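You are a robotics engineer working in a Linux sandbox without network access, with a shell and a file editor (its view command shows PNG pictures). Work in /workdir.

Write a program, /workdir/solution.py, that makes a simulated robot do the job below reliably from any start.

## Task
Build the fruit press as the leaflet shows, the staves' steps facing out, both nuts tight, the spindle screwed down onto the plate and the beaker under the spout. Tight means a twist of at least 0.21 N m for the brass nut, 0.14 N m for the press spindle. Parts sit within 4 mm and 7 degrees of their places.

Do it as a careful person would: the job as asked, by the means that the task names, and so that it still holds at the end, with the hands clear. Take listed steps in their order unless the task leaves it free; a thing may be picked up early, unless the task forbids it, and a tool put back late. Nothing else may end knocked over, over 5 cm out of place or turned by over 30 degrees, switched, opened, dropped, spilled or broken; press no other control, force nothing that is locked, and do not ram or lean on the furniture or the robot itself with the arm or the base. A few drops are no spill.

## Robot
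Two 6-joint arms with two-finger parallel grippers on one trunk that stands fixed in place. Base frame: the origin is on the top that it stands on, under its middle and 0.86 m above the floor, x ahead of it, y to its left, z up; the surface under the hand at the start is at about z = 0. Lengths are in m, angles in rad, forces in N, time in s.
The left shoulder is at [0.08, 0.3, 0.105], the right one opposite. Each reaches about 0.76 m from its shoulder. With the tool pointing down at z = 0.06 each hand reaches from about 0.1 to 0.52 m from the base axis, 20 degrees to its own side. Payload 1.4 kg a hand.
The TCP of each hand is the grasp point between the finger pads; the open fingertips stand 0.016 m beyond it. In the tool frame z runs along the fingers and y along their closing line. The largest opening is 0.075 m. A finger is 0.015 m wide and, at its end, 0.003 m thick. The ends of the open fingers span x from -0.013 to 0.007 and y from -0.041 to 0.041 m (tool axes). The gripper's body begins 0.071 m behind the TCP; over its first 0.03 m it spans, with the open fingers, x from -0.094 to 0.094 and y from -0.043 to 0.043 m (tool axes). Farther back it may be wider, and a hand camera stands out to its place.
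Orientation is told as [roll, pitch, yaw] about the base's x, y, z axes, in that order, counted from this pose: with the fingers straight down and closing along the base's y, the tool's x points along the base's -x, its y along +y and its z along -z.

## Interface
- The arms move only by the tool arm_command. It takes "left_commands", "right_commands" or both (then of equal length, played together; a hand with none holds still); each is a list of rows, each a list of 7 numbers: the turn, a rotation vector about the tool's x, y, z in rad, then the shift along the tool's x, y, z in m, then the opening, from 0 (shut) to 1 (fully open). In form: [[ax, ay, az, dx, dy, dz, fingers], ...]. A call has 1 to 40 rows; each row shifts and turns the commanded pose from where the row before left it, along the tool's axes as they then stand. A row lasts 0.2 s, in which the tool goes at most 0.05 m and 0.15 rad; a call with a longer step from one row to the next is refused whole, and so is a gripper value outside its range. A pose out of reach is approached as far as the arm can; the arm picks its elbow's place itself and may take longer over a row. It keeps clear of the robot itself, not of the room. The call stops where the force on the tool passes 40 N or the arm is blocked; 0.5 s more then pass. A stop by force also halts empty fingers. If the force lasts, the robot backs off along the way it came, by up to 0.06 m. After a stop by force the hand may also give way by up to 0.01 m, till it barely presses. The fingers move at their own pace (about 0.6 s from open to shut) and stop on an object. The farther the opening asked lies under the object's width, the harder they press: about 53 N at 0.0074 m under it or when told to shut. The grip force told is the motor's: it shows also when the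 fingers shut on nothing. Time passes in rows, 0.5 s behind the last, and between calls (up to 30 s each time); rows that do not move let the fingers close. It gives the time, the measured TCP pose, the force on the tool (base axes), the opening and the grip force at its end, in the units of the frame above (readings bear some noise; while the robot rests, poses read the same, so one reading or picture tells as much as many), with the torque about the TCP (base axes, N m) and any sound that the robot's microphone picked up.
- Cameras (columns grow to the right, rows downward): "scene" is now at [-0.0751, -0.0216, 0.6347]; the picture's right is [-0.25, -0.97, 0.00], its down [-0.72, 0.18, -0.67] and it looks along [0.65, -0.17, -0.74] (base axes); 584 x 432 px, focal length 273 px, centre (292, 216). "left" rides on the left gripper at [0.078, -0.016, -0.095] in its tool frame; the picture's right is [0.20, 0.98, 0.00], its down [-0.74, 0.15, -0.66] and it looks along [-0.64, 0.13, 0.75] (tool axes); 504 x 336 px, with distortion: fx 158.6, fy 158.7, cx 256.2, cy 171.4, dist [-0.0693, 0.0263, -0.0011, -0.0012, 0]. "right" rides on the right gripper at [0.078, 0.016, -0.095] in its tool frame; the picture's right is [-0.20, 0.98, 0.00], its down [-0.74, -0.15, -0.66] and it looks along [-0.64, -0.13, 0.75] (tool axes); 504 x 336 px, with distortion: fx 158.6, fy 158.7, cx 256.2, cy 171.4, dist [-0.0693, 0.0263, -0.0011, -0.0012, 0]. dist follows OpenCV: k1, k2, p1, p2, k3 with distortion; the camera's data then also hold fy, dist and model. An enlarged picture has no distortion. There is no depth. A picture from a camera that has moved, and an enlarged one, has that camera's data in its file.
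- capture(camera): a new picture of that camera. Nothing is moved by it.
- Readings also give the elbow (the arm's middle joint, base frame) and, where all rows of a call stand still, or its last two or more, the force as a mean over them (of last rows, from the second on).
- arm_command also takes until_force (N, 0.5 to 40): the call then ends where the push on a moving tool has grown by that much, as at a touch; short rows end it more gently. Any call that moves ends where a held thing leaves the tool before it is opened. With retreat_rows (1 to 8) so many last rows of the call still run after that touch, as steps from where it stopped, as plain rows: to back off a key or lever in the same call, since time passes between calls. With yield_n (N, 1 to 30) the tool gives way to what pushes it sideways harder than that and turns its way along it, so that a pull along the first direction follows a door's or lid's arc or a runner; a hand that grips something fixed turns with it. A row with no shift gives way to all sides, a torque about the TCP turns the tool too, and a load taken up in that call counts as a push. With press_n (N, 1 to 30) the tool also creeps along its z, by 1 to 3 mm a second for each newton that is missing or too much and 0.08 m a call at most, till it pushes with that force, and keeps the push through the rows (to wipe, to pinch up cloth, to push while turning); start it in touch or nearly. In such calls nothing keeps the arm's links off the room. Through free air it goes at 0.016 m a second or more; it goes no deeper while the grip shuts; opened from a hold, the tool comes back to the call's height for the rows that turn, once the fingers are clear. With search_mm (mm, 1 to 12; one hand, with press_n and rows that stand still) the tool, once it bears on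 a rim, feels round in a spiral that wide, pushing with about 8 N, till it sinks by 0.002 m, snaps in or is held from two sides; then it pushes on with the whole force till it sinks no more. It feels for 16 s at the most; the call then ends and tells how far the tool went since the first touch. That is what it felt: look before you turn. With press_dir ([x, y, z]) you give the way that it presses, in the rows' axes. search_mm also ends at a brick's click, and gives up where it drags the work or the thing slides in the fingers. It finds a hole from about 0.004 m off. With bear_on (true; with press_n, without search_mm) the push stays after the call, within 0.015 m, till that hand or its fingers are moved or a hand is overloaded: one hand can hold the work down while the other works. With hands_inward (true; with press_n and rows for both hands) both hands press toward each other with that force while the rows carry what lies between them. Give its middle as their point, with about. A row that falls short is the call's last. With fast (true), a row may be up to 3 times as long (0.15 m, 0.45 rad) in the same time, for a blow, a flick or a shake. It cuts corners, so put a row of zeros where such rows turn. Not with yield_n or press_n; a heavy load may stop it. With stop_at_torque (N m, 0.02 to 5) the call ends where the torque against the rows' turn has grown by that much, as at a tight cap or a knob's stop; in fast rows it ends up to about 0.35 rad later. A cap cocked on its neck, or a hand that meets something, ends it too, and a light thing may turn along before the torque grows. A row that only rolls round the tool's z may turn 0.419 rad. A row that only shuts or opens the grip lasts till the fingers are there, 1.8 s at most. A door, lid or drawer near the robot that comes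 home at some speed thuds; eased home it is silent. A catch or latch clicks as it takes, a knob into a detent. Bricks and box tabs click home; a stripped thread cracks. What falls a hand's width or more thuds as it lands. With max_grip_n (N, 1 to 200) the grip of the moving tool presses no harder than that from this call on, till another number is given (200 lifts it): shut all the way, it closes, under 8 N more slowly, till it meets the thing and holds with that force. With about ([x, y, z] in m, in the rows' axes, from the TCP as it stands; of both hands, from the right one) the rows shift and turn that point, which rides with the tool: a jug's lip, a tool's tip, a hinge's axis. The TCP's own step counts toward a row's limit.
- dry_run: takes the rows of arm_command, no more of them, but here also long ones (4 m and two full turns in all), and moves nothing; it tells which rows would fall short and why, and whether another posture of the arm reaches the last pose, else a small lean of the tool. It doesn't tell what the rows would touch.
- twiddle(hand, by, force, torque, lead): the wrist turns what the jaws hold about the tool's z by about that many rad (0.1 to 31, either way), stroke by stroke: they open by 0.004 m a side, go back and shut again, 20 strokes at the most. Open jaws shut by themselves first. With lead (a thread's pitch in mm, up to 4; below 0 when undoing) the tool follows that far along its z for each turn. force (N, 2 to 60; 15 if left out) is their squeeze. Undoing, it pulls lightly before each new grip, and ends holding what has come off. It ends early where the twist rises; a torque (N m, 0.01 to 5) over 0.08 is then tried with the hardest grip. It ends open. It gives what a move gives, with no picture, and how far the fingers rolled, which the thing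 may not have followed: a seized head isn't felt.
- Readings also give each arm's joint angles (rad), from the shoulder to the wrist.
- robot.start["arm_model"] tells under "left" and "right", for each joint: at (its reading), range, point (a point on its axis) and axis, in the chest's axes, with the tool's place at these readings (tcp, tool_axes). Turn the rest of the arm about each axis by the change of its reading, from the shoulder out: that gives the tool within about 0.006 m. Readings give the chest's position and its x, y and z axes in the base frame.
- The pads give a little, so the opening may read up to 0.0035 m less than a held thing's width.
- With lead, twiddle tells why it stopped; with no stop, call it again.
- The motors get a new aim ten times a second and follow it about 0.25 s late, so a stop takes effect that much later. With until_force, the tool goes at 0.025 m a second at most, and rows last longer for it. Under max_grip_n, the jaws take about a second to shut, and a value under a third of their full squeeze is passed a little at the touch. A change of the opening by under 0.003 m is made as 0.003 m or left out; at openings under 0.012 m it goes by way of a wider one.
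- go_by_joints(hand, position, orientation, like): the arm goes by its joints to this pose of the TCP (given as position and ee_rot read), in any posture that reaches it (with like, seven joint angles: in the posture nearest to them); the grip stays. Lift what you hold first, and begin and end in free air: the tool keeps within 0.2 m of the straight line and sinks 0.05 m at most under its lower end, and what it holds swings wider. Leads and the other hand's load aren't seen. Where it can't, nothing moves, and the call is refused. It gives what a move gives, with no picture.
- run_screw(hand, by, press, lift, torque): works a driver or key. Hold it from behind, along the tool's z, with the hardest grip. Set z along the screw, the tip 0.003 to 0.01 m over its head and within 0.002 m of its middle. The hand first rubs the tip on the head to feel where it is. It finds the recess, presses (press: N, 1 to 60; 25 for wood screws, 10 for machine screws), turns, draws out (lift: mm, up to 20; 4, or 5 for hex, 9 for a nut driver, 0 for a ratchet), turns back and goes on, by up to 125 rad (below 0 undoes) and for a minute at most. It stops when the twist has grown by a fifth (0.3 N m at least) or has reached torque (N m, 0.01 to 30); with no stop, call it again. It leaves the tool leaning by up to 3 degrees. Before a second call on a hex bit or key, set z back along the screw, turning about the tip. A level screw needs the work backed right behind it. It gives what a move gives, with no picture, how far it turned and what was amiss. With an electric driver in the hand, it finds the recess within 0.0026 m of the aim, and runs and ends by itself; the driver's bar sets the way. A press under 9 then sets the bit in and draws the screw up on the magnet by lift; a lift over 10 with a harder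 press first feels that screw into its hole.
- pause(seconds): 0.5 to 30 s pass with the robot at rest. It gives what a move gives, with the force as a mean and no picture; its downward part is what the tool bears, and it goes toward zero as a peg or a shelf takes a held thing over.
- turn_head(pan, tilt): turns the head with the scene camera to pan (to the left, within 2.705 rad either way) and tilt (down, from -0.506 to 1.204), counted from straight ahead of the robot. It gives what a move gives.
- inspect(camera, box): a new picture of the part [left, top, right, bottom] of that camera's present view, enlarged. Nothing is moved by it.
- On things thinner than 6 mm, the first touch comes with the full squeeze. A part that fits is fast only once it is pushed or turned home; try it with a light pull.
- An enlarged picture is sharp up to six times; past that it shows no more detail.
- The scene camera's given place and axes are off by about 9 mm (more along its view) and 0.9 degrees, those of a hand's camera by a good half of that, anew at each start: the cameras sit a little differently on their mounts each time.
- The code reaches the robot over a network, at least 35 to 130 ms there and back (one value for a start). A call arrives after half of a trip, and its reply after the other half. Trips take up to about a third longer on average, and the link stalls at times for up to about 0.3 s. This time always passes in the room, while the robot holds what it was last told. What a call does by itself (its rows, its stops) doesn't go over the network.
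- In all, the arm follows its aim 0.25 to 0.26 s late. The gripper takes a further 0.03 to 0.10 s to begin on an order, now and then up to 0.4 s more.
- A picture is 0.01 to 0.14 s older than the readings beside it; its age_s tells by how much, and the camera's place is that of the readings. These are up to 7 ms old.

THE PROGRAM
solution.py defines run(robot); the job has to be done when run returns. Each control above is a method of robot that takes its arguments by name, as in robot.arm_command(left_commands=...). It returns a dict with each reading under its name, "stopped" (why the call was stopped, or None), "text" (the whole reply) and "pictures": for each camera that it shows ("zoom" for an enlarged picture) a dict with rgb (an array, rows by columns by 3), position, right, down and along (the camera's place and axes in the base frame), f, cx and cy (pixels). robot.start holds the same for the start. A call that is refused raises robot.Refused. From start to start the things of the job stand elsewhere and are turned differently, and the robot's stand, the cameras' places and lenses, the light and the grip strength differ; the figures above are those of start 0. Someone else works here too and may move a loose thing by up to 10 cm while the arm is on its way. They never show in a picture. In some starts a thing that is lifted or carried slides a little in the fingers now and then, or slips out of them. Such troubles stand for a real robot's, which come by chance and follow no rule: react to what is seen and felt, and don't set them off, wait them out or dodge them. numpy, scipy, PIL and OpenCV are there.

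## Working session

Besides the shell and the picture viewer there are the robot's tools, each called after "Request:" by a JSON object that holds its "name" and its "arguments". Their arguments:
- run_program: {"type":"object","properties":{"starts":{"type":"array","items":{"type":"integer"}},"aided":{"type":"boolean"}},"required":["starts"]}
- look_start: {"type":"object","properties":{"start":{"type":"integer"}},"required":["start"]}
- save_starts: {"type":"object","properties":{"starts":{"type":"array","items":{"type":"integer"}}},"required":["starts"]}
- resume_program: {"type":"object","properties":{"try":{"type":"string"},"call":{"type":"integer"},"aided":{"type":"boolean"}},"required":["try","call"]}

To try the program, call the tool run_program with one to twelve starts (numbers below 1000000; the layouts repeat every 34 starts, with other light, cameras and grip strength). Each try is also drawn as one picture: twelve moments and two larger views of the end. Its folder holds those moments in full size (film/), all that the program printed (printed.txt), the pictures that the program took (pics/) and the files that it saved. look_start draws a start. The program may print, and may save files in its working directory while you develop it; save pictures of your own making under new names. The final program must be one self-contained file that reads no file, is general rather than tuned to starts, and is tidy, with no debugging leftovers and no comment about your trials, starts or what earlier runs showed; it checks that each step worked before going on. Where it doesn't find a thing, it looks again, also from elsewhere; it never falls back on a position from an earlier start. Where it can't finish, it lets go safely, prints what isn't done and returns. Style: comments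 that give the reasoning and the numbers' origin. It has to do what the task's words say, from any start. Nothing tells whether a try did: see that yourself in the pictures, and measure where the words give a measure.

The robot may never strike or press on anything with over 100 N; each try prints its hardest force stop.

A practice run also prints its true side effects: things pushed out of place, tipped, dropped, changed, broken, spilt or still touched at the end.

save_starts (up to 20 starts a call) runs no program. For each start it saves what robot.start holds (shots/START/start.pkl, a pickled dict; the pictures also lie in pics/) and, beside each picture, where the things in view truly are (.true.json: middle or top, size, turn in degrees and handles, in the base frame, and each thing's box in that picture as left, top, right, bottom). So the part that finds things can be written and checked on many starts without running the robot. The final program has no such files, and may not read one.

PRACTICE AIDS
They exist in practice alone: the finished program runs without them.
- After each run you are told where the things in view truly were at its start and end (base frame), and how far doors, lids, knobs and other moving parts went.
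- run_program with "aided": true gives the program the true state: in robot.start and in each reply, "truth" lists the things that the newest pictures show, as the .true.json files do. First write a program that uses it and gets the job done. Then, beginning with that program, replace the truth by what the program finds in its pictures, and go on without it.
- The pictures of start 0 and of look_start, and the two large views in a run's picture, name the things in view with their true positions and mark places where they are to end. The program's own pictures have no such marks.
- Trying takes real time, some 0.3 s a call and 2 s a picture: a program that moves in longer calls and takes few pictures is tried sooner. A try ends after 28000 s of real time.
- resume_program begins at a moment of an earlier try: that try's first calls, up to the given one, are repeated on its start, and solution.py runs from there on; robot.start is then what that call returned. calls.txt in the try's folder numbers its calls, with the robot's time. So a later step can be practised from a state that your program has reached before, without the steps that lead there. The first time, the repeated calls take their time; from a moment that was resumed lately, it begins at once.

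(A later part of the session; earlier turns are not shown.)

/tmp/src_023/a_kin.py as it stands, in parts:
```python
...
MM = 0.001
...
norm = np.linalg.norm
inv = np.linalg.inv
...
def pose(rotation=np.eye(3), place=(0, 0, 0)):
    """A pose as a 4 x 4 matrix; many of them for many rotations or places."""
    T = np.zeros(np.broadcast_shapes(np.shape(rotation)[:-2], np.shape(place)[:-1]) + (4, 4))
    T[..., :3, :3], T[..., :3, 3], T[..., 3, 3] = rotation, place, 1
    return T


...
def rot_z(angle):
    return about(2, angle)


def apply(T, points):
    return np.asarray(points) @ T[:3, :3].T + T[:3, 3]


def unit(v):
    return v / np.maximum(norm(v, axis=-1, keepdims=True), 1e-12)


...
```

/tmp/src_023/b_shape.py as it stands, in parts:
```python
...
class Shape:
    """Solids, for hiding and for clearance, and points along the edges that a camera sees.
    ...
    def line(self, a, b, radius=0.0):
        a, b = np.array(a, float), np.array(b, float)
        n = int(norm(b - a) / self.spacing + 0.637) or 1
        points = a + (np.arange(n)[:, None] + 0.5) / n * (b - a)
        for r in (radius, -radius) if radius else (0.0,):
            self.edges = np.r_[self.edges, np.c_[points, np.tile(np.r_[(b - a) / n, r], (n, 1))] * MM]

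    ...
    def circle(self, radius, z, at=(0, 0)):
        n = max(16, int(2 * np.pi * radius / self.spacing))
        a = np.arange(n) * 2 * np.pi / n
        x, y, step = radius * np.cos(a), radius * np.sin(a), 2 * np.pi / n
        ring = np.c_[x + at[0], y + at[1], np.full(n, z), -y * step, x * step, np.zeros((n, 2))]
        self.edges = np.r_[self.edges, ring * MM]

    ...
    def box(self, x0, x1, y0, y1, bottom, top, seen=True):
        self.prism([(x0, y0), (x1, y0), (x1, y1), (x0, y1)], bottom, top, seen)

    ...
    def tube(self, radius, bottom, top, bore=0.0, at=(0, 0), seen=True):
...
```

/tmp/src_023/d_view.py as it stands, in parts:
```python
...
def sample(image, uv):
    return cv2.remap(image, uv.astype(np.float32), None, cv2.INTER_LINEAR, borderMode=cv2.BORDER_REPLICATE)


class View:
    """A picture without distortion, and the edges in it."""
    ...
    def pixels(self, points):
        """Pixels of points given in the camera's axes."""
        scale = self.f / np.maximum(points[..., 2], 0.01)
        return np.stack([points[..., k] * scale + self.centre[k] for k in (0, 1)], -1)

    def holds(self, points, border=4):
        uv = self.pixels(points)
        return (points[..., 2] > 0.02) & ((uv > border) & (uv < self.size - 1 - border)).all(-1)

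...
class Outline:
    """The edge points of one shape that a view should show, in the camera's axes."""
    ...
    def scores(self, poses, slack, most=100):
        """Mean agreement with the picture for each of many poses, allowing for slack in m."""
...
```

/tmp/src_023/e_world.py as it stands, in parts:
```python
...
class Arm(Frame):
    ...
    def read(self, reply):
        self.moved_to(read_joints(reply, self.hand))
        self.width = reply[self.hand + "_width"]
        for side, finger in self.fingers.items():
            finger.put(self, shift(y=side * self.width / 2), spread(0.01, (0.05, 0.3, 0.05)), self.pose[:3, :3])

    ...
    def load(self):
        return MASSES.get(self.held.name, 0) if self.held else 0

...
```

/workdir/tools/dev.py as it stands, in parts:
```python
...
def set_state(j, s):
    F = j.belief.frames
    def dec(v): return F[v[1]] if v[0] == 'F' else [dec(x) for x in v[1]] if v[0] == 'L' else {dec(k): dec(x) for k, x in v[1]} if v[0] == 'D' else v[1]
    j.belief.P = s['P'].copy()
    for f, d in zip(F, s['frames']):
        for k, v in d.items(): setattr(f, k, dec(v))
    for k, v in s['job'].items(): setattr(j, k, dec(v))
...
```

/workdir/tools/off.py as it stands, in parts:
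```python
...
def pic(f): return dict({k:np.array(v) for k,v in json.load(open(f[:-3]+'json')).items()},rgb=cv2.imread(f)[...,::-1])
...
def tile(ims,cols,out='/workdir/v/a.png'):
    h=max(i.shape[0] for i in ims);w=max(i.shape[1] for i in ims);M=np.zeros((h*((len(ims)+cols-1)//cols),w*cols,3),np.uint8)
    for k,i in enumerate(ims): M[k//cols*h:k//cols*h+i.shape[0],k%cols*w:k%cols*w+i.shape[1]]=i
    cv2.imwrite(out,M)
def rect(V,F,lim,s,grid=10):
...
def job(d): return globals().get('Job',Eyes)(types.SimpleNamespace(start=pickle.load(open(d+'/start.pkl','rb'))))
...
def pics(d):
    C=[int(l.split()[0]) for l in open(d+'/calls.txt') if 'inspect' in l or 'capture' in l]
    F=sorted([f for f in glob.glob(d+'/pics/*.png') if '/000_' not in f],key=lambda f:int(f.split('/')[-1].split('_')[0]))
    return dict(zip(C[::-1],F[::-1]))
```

View /workdir/v/a.png

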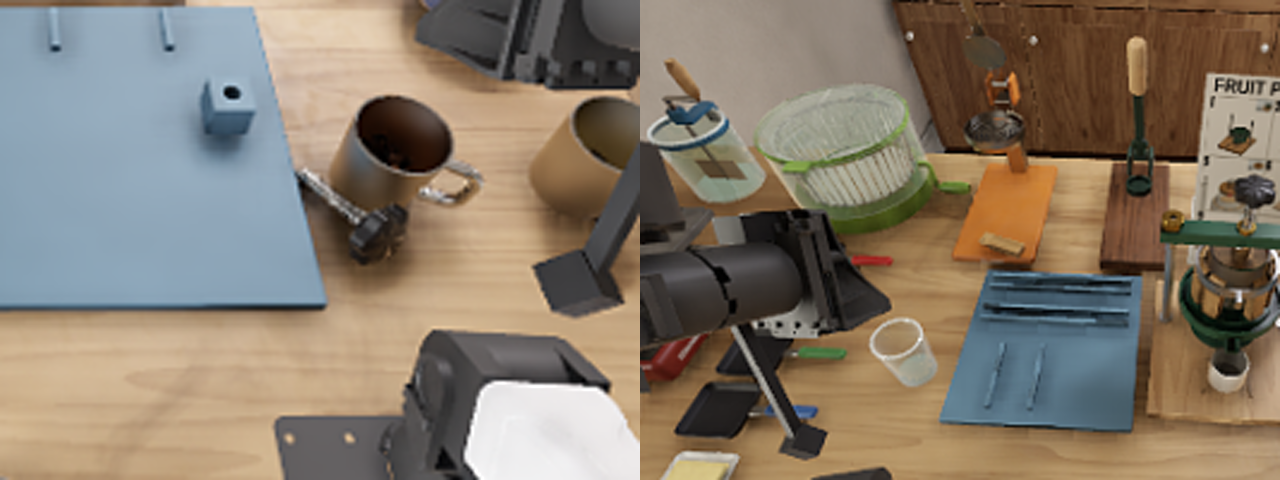

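```bash
cd /workdir && cat tools/off.py; ls runs/023_start43/*.pkl | grep -v look_ | tr '\n' ' '; head -12 runs/023_start43/calls.txt | cut -c1-120
```

```text
import sys,glob,json,pickle,time,types
for f in sorted(glob.glob('/workdir/src/[a-z]_*.py')): exec(compile(open(f).read(),f,'exec'))
np.set_printoptions(precision=1,suppress=True,linewidth=200)
def pic(f): return dict({k:np.array(v) for k,v in json.load(open(f[:-3]+'json')).items()},rgb=cv2.imread(f)[...,::-1])
def start(k): return types.SimpleNamespace(start=pickle.load(open(f'/workdir/shots/{k}/start.pkl','rb')))
def truth(k): return [t for c in('scene','left','right') for t in json.load(open(f'/workdir/shots/{k}/pics/000_{c}.true.json'))['things']]
def draw(B,v,s=1,gain=1.2,things=None):
    im=cv2.resize(cv2.convertScaleAbs(v.rgb[...,::-1],alpha=gain),None,fx=s,fy=s,interpolation=cv2.INTER_CUBIC)
    for o,_,t in B.belief.sights([v],things or [t for t in B.fixed+B.parts if t.found],0):
        for u in (o.uv+.5)*s-.5: cv2.circle(im,tuple(np.rint(u*8).astype(int)),6,(0,0,255),-1,cv2.LINE_AA,3)
    return im
def tile(ims,cols,out='/workdir/v/a.png'):
    h=max(i.shape[0] for i in ims);w=max(i.shape[1] for i in ims);M=np.zeros((h*((len(ims)+cols-1)//cols),w*cols,3),np.uint8)
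    for k,i in enumerate(ims): M[k//cols*h:k//cols*h+i.shape[0],k%cols*w:k%cols*w+i.shape[1]]=i
    cv2.imwrite(out,M)
def rect(V,F,lim,s,grid=10):
    x,y=np.meshgrid(np.arange(lim[0],lim[1],1/s),np.arange(lim[3],lim[2],-1/s));o=0
    for v in V:
        X=apply(inv(v.camera.pose)@F,np.stack([x,y,0*x],-1)*MM);uv=v.pixels(X).astype('f4');o=np.where(v.holds(X,1)[...,None],cv2.remap(v.rgb,uv[...,0],uv[...,1],cv2.INTER_CUBIC),o)
    o=o[...,::-1].clip(0,255).astype('u1');g=o.copy()
    for a in range(-1000,1000,grid):
        c=(255,255,0) if a%(5*grid) else (0,0,255);u,w=int((a-lim[0])*s),int((lim[3]-a)*s);cv2.line(g,(u,0),(u,9999),c);cv2.line(g,(0,w),(9999,w),c)
        if a%(grid*(1 if grid*s>=30 else 5))==0:
            for im in(o,g): cv2.putText(im,str(a),(u-8,10),0,.33,(0,255,255));cv2.putText(im,str(a),(0,w+3),0,.33,(0,255,255))
    return cv2.addWeighted(o,.75,g,.25,0)
_d=open('/workdir/tools/dev.py').read();exec(_d[_d.index('def state_of'):_d.index('def mark')])
U=np.array([1/DEG]*3+[1e3]*3)
def job(d): return globals().get('Job',Eyes)(types.SimpleNamespace(start=pickle.load(open(d+'/start.pkl','rb'))))
def look(j,d,n):
    s=pickle.load(open(d+'/look_%04d.pkl'%n,'rb'));set_state(j,s);F=j.belief.frames
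    return [View(pic(pics(d)[c]),j.cameras[name]) for c,name in s['views']],[F[i] for i in s['wanted']],[F[i] for i in s['others']]
def looks(d): return [int(f[-8:-4]) for f in sorted(glob.glob(d+'/look_*.pkl'))]
@functools.lru_cache(50)
def pics(d):
    C=[int(l.split()[0]) for l in open(d+'/calls.txt') if 'inspect' in l or 'capture' in l]
    F=sorted([f for f in glob.glob(d+'/pics/*.png') if '/000_' not in f],key=lambda f:int(f.split('/')[-1].split('_')[0]))
    return dict(zip(C[::-1],F[::-1]))
runs/023_start43/start.pkl runs/023_start43/state_146.pkl runs/023_start43/state_2114.pkl runs/023_start43/state_214.pkl runs/023_start43/state_2157.pkl runs/023_start43/state_2195.pkl runs/023_start43/state_2254.pkl runs/023_start43/state_2303.pkl runs/023_start43/state_2392.pkl runs/023_start43/state_2486.pkl runs/023_start43/state_2572.pkl runs/023_start43/state_2694.pkl runs/023_start43/state_2778.pkl runs/023_start43/state_2820.pkl runs/023_start43/state_2826.pkl runs/023_start43/state_307.pkl runs/023_start43/state_382.pkl runs/023_start43/state_485.pkl runs/023_start43/state_535.pkl runs/023_start43/state_605.pkl runs/023_start43/state_723.pkl runs/023_start43/state_764.pkl runs/023_start43/state_832.pkl runs/023_start43/trouble_1063.pkl runs/023_start43/trouble_1256.pkl runs/023_start43/trouble_1446.pkl runs/023_start43/trouble_1615.pkl runs/023_start43/trouble_1665.pkl runs/023_start43/trouble_1875.pkl runs/023_start43/trouble_2063.pkl runs/023_start43/trouble_2386.pkl runs/023_start43/trouble_2566.pkl runs/023_start43/trouble_2772.pkl runs/023_start43/trouble_625.pkl runs/023_start43/trouble_852.pkl 1 3.2 s arm_command
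2 6.4 s arm_command
3 7.6 s turn_head
4 7.7 s capture
5 8.2 s inspect
6 8.3 s inspect
7 8.4 s inspect
8 8.5 s inspect
9 8.5 s inspect
10 8.6 s inspect
11 8.7 s inspect
12 8.8 s inspect
```

```bash
cd /workdir; rm -f v/a.png; cat > tools/t60.py <<'EOF'
exec(open('/workdir/tools/off.py').read())
ims=[]
for k in sys.argv[1:]:
    d='runs/'+k; j=job(d); f=min(glob.glob(d+'/state_*.pkl'),key=lambda f:int(f.split('_')[-1][:-4])); set_state(j,pickle.load(open(f,'rb')))
    v=View(pic(pics(d)[4]),j.head)
    ims.append(rect([v],j.mats[0].pose@rot_z(-np.pi/2),(-400,950,-330,330),0.47,50))
tile(ims,2)
EOF
python tools/t60.py 023_start{32,33,43,124,125,129,68,69}; ls v/a.png
```

```text
v/a.png
```

View /workdir/v/a.png

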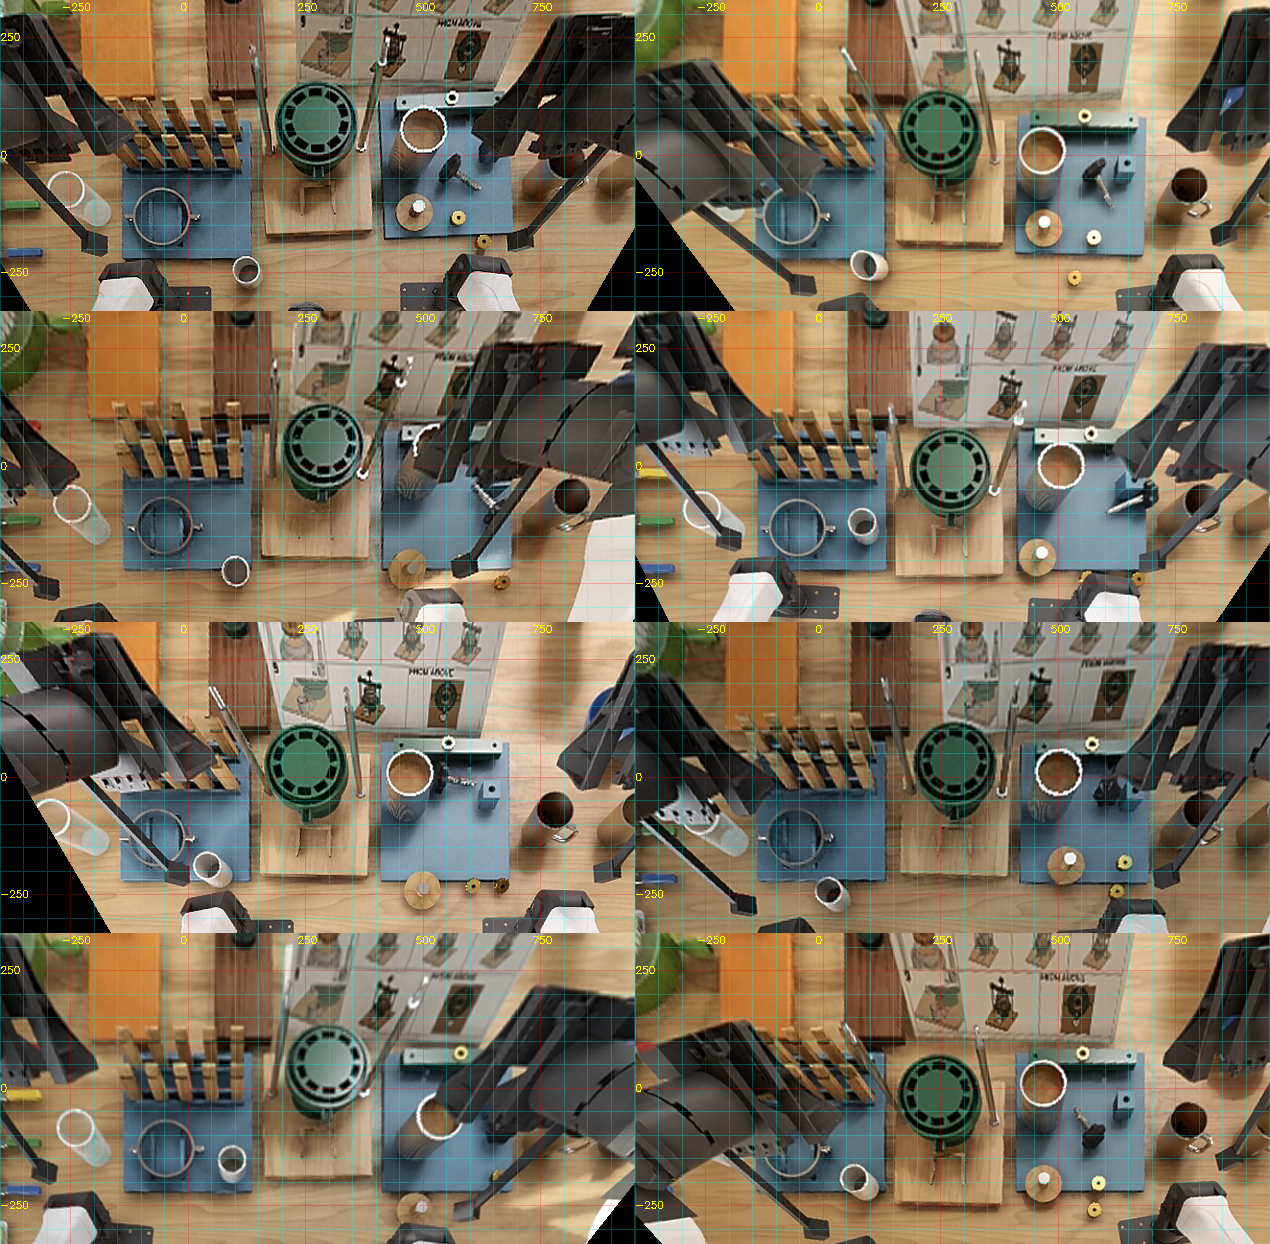

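```bash
cd /workdir && cat tools/t58.py; cat tools/mock.py | head -70; rm -f v/a.png; cat > tools/t61.py <<'EOF'
exec(open('/workdir/tools/off.py').read())
def draft():
    s=Shape(4)
    exec(open('/tmp/draft.py').read())
    return s
ims=[]; S=draft()
for k in sys.argv[2:]:
    k,*crop=k.split(':'); x0,y0,x1,y1=map(int,crop)
    d='runs/'+k; j=job(d); f=min(glob.glob(d+'/state_*.pkl'),key=lambda f:int(f.split('_')[-1][:-4])); set_state(j,pickle.load(open(f,'rb')))
    v=View(pic(pics(d)[4]),j.head); z=float(sys.argv[1])
    im=cv2.resize(v.rgb[...,::-1],None,fx=z,fy=z,interpolation=cv2.INTER_CUBIC)
    T=inv(j.head.pose)@j.mats[0].pose
    o=Outline(v,S,T,[(S,T)],0)
    for u in (o.uv+.5)*z-.5: cv2.circle(im,tuple(np.rint(u*8).astype(int)),6,(255,0,255),-1,cv2.LINE_AA,3)
    ims.append(im[int(y0*z):int(y1*z),int(x0*z):int(x1*z)])
tile(ims,2)
EOF
cat > /tmp/draft.py <<'EOF'
s.box(98,370,52,195,0,14)
s.box(98,400,-187,-67,0,22)
s.tube(34,0,90,at=(-130,186))
s.tube(42,0,90,at=(-108,-755))
s.tube(42,0,90,at=(-108,-905))
s.tube(130,0,170,at=(280,400))
s.box(260,330,-150,-100,22,300)
s.box(260,370,80,165,14,200)
s.tube(70,0,60,at=(80,-900))
EOF
python tools/t61.py 2.6 023_start43:60:0:310:250 023_start68:60:0:310:250 023_start125:300:0:550:250 023_start33:100:0:350:250
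```

```text
import sys
src=sys.argv[1]
exec(open('/workdir/tools/off.py').read().replace('/workdir/src/',src+'/'))
import re
H=[];t0=time.process_time()
for s in (30,31,27,25):
    d='/workdir/runs/020_start%d'%s;j=job(d);L=looks(d)
    S={int(l.split()[0]):np.array(l.split()[1:],float) for l in open(d+'/sends.txt')}
    for l in open(d+'/log.txt'):
        if 'travel<set_down' in l or 'travel<advance' in l:
            n=int(l.split()[0]);k=max(x for x in L if x<n);set_state(j,pickle.load(open(d+'/look_%04d.pkl'%k,'rb')))
            arm=j.arms['left' if S[n][0]>0 else 'right']
            if not arm.held or 'held thing left' in l: continue
            o=j.other(arm);o.moved_to(o.readings_at(PARK));arm.moved_to(S[n][8:14]);g=arm.posture;arm.moved_to(S[max(x for x in S if x<n and S[x][0]==S[n][0])][8:14])
            try: w=j.route(arm,g,.018)
            except Trouble as e: print(s,n,e);continue
            q=np.concatenate([np.linspace(a,b,20) for a,b in zip(w,w[1:])]);T=arm.frames_at(q)[6]
            H.append((T[:,2,3].max()*1e3,norm(np.diff(T[:,:3,3],axis=0),axis=1).sum()*1e3,len(w)))
H=np.array(H);print(src,len(H),'z',np.percentile(H[:,0],(25,50,75,90,100)),'len',np.percentile(H[:,1],(25,50,75,90,100)),np.bincount(H[:,2].astype(int)),'cpu %.0f'%(time.process_time()-t0))
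"""Runs solution.py against a crude stand-in to catch plain errors (pictures are blank; fits are faked)."""
import sys,os,pickle,types,numpy as np,time
os.makedirs('/tmp/mock',exist_ok=True);os.chdir('/tmp/mock');os.system('rm -f /tmp/mock/*')
S={};exec(compile(open('/workdir/solution.py').read(),'/workdir/solution.py','exec'),S);globals().update({k:v for k,v in S.items() if k[:2]!='__'})
k=int(sys.argv[1])
sys.path.insert(0,'/workdir/tools');import t1
B,V,d=t1.survey(k,False);wide=t1.pic([f for f in sorted(t1.glob.glob(d+'/pics/*.png')) if '/000_' not in f][0])
class R:
    class Refused(Exception): pass
    def __init__(s):
        s.start=pickle.load(open(f'/workdir/shots/{k}/start.pkl','rb'));s.T={h:read_pose(s.start,h) for h in SIDE};s.w={h:.075 for h in SIDE};s.t=0
    def reply(s):
        r=dict(s.start,text='',time=s.t,pictures={})
        for h,T in s.T.items():
            q=inverse(h,T);r.update({h+'_position':T[:3,3],h+'_ee_rot':Rotation.from_matrix((T@FINGERS_DOWN)[:3,:3]).as_euler('xyz'),h+'_joint angles':np.insert(q,2,0),h+'_width':s.w[h],h+'_mean force':[0,0,0]})
        return r
    def arm_command(s,**o):
        for h in SIDE:
            rows=o.get(h+'_commands',[]);assert len(rows)<=40
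            for r in rows:
                assert norm(r[:3])<=.15 and norm(r[3:6])<=.05 and 0<=r[6]<=1,r
                s.T[h]=s.T[h]@pose(turn(r[:3]),r[3:6]);s.w[h]=r[6]*.075 or s.least;s.t+=.2
                if joint_room(inverse(h,s.T[h]))<0: print('LIMIT',inverse(h,s.T[h]))
        s.t+=.5;return s.reply()
    def go_by_joints(s,hand,position,orientation,like):
        assert len(like)==7;s.T[hand]=read_pose({hand+'_position':position,hand+'_ee_rot':orientation},hand);return s.reply()
    def pause(s,**o): return s.reply()
    turn_head=dry_run=pause
    def capture(s,**o): return dict(pictures=dict(scene=wide))
    def inspect(s,camera,box):
        if camera=='scene': p=wide
        else:
            p=dict(s.start['pictures'][camera]);C=s.T[camera]@inv(read_pose(s.start,camera))@camera_pose(p);p.update(position=C[:3,3],right=C[:3,0],down=C[:3,1],along=C[:3,2])
        H,W=p['rgb'].shape[:2];assert 0<=box[0]<box[2]<=W and 0<=box[1]<box[3]<=H,box;z=W/(box[2]-box[0]);im=np.zeros((H,W,3),'f4')
        p=dict(p,f=p['f']*z,cx=(p['cx']-box[0])*z,cy=(p['cy']-box[1])*z)
        if camera=='scene':
            u,v=np.meshgrid(np.arange(W),np.arange(H));X=np.stack([(u-p['cx']+.5)/p['f'],(v-p['cy']+.5)/p['f'],0*u+1],-1)
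            for w in V: im=np.where(w.holds(X,1)[...,None],sample(w.smooth,w.pixels(X)),im)
        return dict(pictures=dict(zoom=dict(p,rgb=im)))
S['Eyes'].confirm=lambda *a,**k:[]
_ex=S['Eyes'].examine
def ex(j,t,h):
    T=t.pose;_ex(j,t,h);t.put(None,T,spread(0,0));return True
S['Eyes'].examine=ex
S['Job'].sits=lambda j,t,seat,*a:t.found and norm((inv(j.stand.pose@seat)@t.pose)[:3,3])<.035
def shut(j,arm,thing,width,force=0):
    j.robot._r.least=width-.001;j.send(arm,[0.0])
S['Hands'].shut=shut
_t=S['Screws'].tighten
S['Screws'].tighten=lambda j,a,t,s:(_t(j,a,t,.1),True)[1]
_s=S['Screws'].start_thread
def st(j,a,g):
    try: _s(j,a,g)
    except Trouble as e: assert 'catch' in str(e),e
    j.settle(a,j.stand.pose@shift(z=THREADS[a.held.name].length-.003)@g@inv(a.held.value),PINCH,.001)
S['Screws'].start_thread=st
t0=time.time();S['_run'](S['_Robot'](R()));print(time.time()-t0)
```

View /workdir/v/a.png

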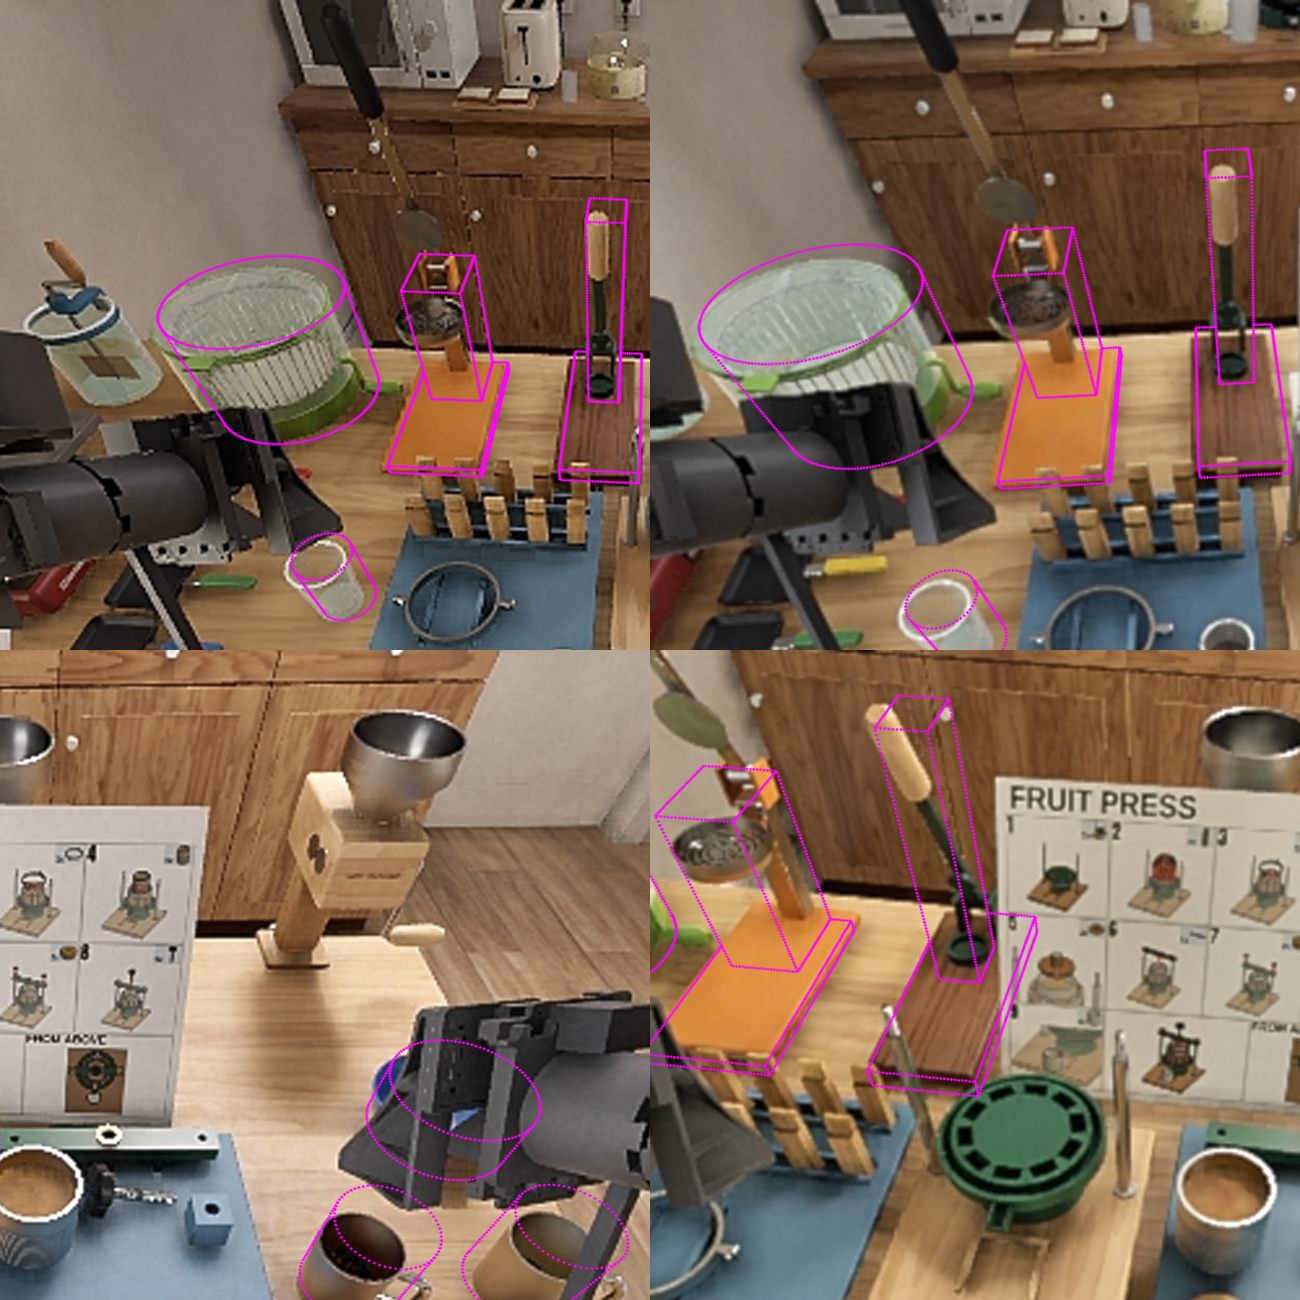

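```bash
cd /workdir && cat > tools/t62.py <<'EOF'
exec(open('/workdir/tools/off.py').read())
J={}
for k in (32,33,43,124,125,129,98,68,69,72):
    d='runs/023_start%d'%k; j=job(d); f=min(glob.glob(d+'/state_*.pkl'),key=lambda f:int(f.split('_')[-1][:-4])); set_state(j,pickle.load(open(f,'rb')))
    J[k]=inv(j.mats[0].pose)@j.head.pose,View(pic(pics(d)[4]),j.head)
X0={43:60,68:60,33:100}
def tri(P):
    A=0;b=0;L=[]
    for k,(u,w) in P.items():
        T,v=J[k];r=T[:3,:3]@unit(np.array([(u/2.6+X0[k]-v.centre[0])/v.f,(w/2.6-v.centre[1])/v.f,1]));M=np.eye(3)-np.outer(r,r);A=A+M;b=b+M@T[:3,3];L.append((M,T[:3,3]))
    p=np.linalg.solve(A,b);return p*1e3,[round(norm(M@(p-o))*1e3) for M,o in L]
print('disc',tri({43:(420,228),68:(355,198),33:(53,70)}),'wood',tri({43:(597,213),68:(572,166),33:(230,55)}),'bowl',tri({43:(428,322),68:(378,305),33:(70,198)}))
T,v=J[43];r=T[:3,:3]@np.array([(338/2.6+60-v.centre[0])/v.f,(8/2.6-v.centre[1])/v.f,1]);print('tip',(T[:3,3]+r*(0.125-T[1,3])/r[1])*1e3)
def cup(p):
    s=Shape(6);x,y,r,h,r0=p;s.tube(min(r,r0),0,h,at=(x,y),seen=False);s.circle(r,h,(x,y));s.circle(r0,0,(x,y));s.line((x,y,0),(x,y,h),(r+r0)/2);return s
def board(p):
    s=Shape(6);s.box(p[0],380,p[1],p[2],0,p[3]);return s
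rng=np.random.default_rng(0)
for n,f,p in (('glass',cup,[-135,186,35,85,28]),('mug',cup,[-112,-755,38,70,36]),('mug2',cup,[-112,-905,38,70,36]),('orange',board,[100,52,197,13]),('brown',board,[98,-187,-67,22])):
    def sc(p):
        s=f(p);return np.mean([Outline(v,s,inv(T),[(s,inv(T))],0).scores(inv(T)[None],.001)[0] for T,v in J.values()])
    p=np.array(p,float);b=sc(p)
    for i in range(260):
        q=p+rng.normal(size=len(p))*rng.choice([1,2.5,5]);c=sc(q)
        if c>b:p,b=q,c
    print(n,p,round(b,2))
EOF
time python tools/t62.py
```

```text
disc (array([397.3, 162.4, 228.2]), [4, 2, 6]) wood (array([ 244. , -117.9,  319.2]), [3, 2, 5]) bowl (array([318.2, 154.3, 123.8]), [7, 2, 7])
tip [206.2 125.  501.4]
glass [-133.6  198.7   31.4   77.7   32.5] 0.29
mug [-115.5 -741.5   33.6   69.9   32.2] 0.25
mug2 [-113.9 -903.1   32.5   70.3   32.5] 0.18
orange [107.6  63.6 211.    2.9] 0.28
brown [  93.4 -173.8  -57.4   16.9] 0.3
real	0m7.108s
user	0m7.216s
sys	0m0.088s
```

```bash
cd /workdir && rm -f v/a.png; cat > tools/t63.py <<'EOF'
exec(open('/workdir/tools/off.py').read())
s=Shape(3);exec(open('/tmp/draft.py').read())
ims=[]
for k in (43,125,33):
    d='runs/023_start%d'%k; j=job(d); f=min(glob.glob(d+'/state_*.pkl'),key=lambda f:int(f.split('_')[-1][:-4])); set_state(j,pickle.load(open(f,'rb')))
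    T=inv(j.head.pose)@j.mats[0].pose
    V=[View(p,j.head) for p in (pic(pics(d)[c]) for c in sorted(pics(d))[:16]) if p['rgb'].shape[1]==584]
    for c in ((-135,200,40),(-115,-790,35),(130,130,10),(120,-120,10)):
        p=apply(T,np.array(c)*MM);f=300/0.24*p[2];w=View(dict(rgb=np.zeros((260,320,3)),f=f,cx=160-f*p[0]/p[2],cy=130-f*p[1]/p[2]),j.head)
        u,v=np.meshgrid(np.arange(320),np.arange(260));X=np.stack([(u-w.centre[0])/f,(v-w.centre[1])/f,0*u+1],-1);im=0
        for x in V: im=np.where(x.holds(X,1)[...,None],sample(x.smooth,x.pixels(X)),im)
        im=np.ascontiguousarray(im[...,::-1].astype('u1'))
        for u in Outline(w,s,T,[(s,T)],0).uv: cv2.circle(im,tuple(np.rint(u*8).astype(int)),5,(255,0,255),-1,cv2.LINE_AA,3)
        ims.append(im)
tile(ims,4)
EOF
cat > /tmp/draft.py <<'EOF'
s.box(98,370,52,198,0,14)
s.box(95,400,-182,-62,0,20)
s.tube(33,0,78,at=(-135,197))
s.tube(36,0,70,at=(-117,-750))
s.tube(36,0,70,at=(-115,-903))
s.box(-160,-130,-815,-775,15,65)
EOF
python tools/t63.py
```

```text
(no output)
```

View /workdir/v/a.png

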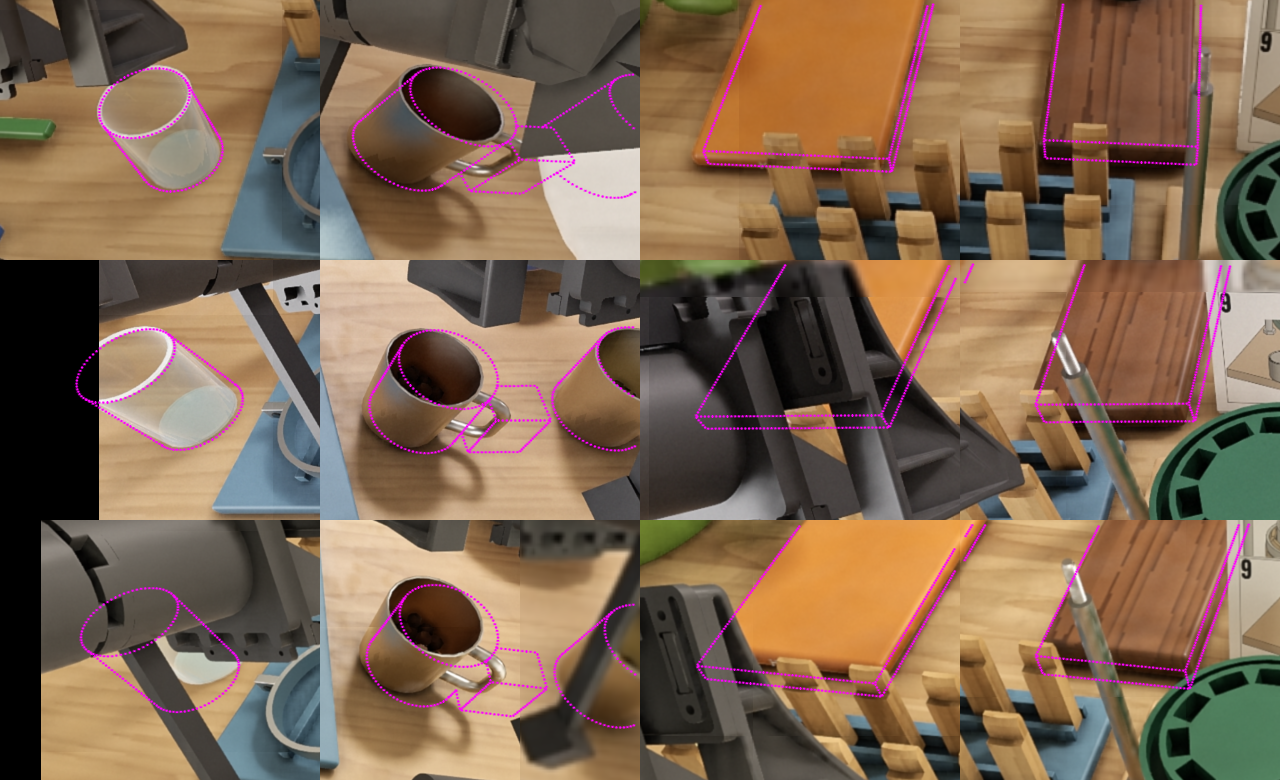

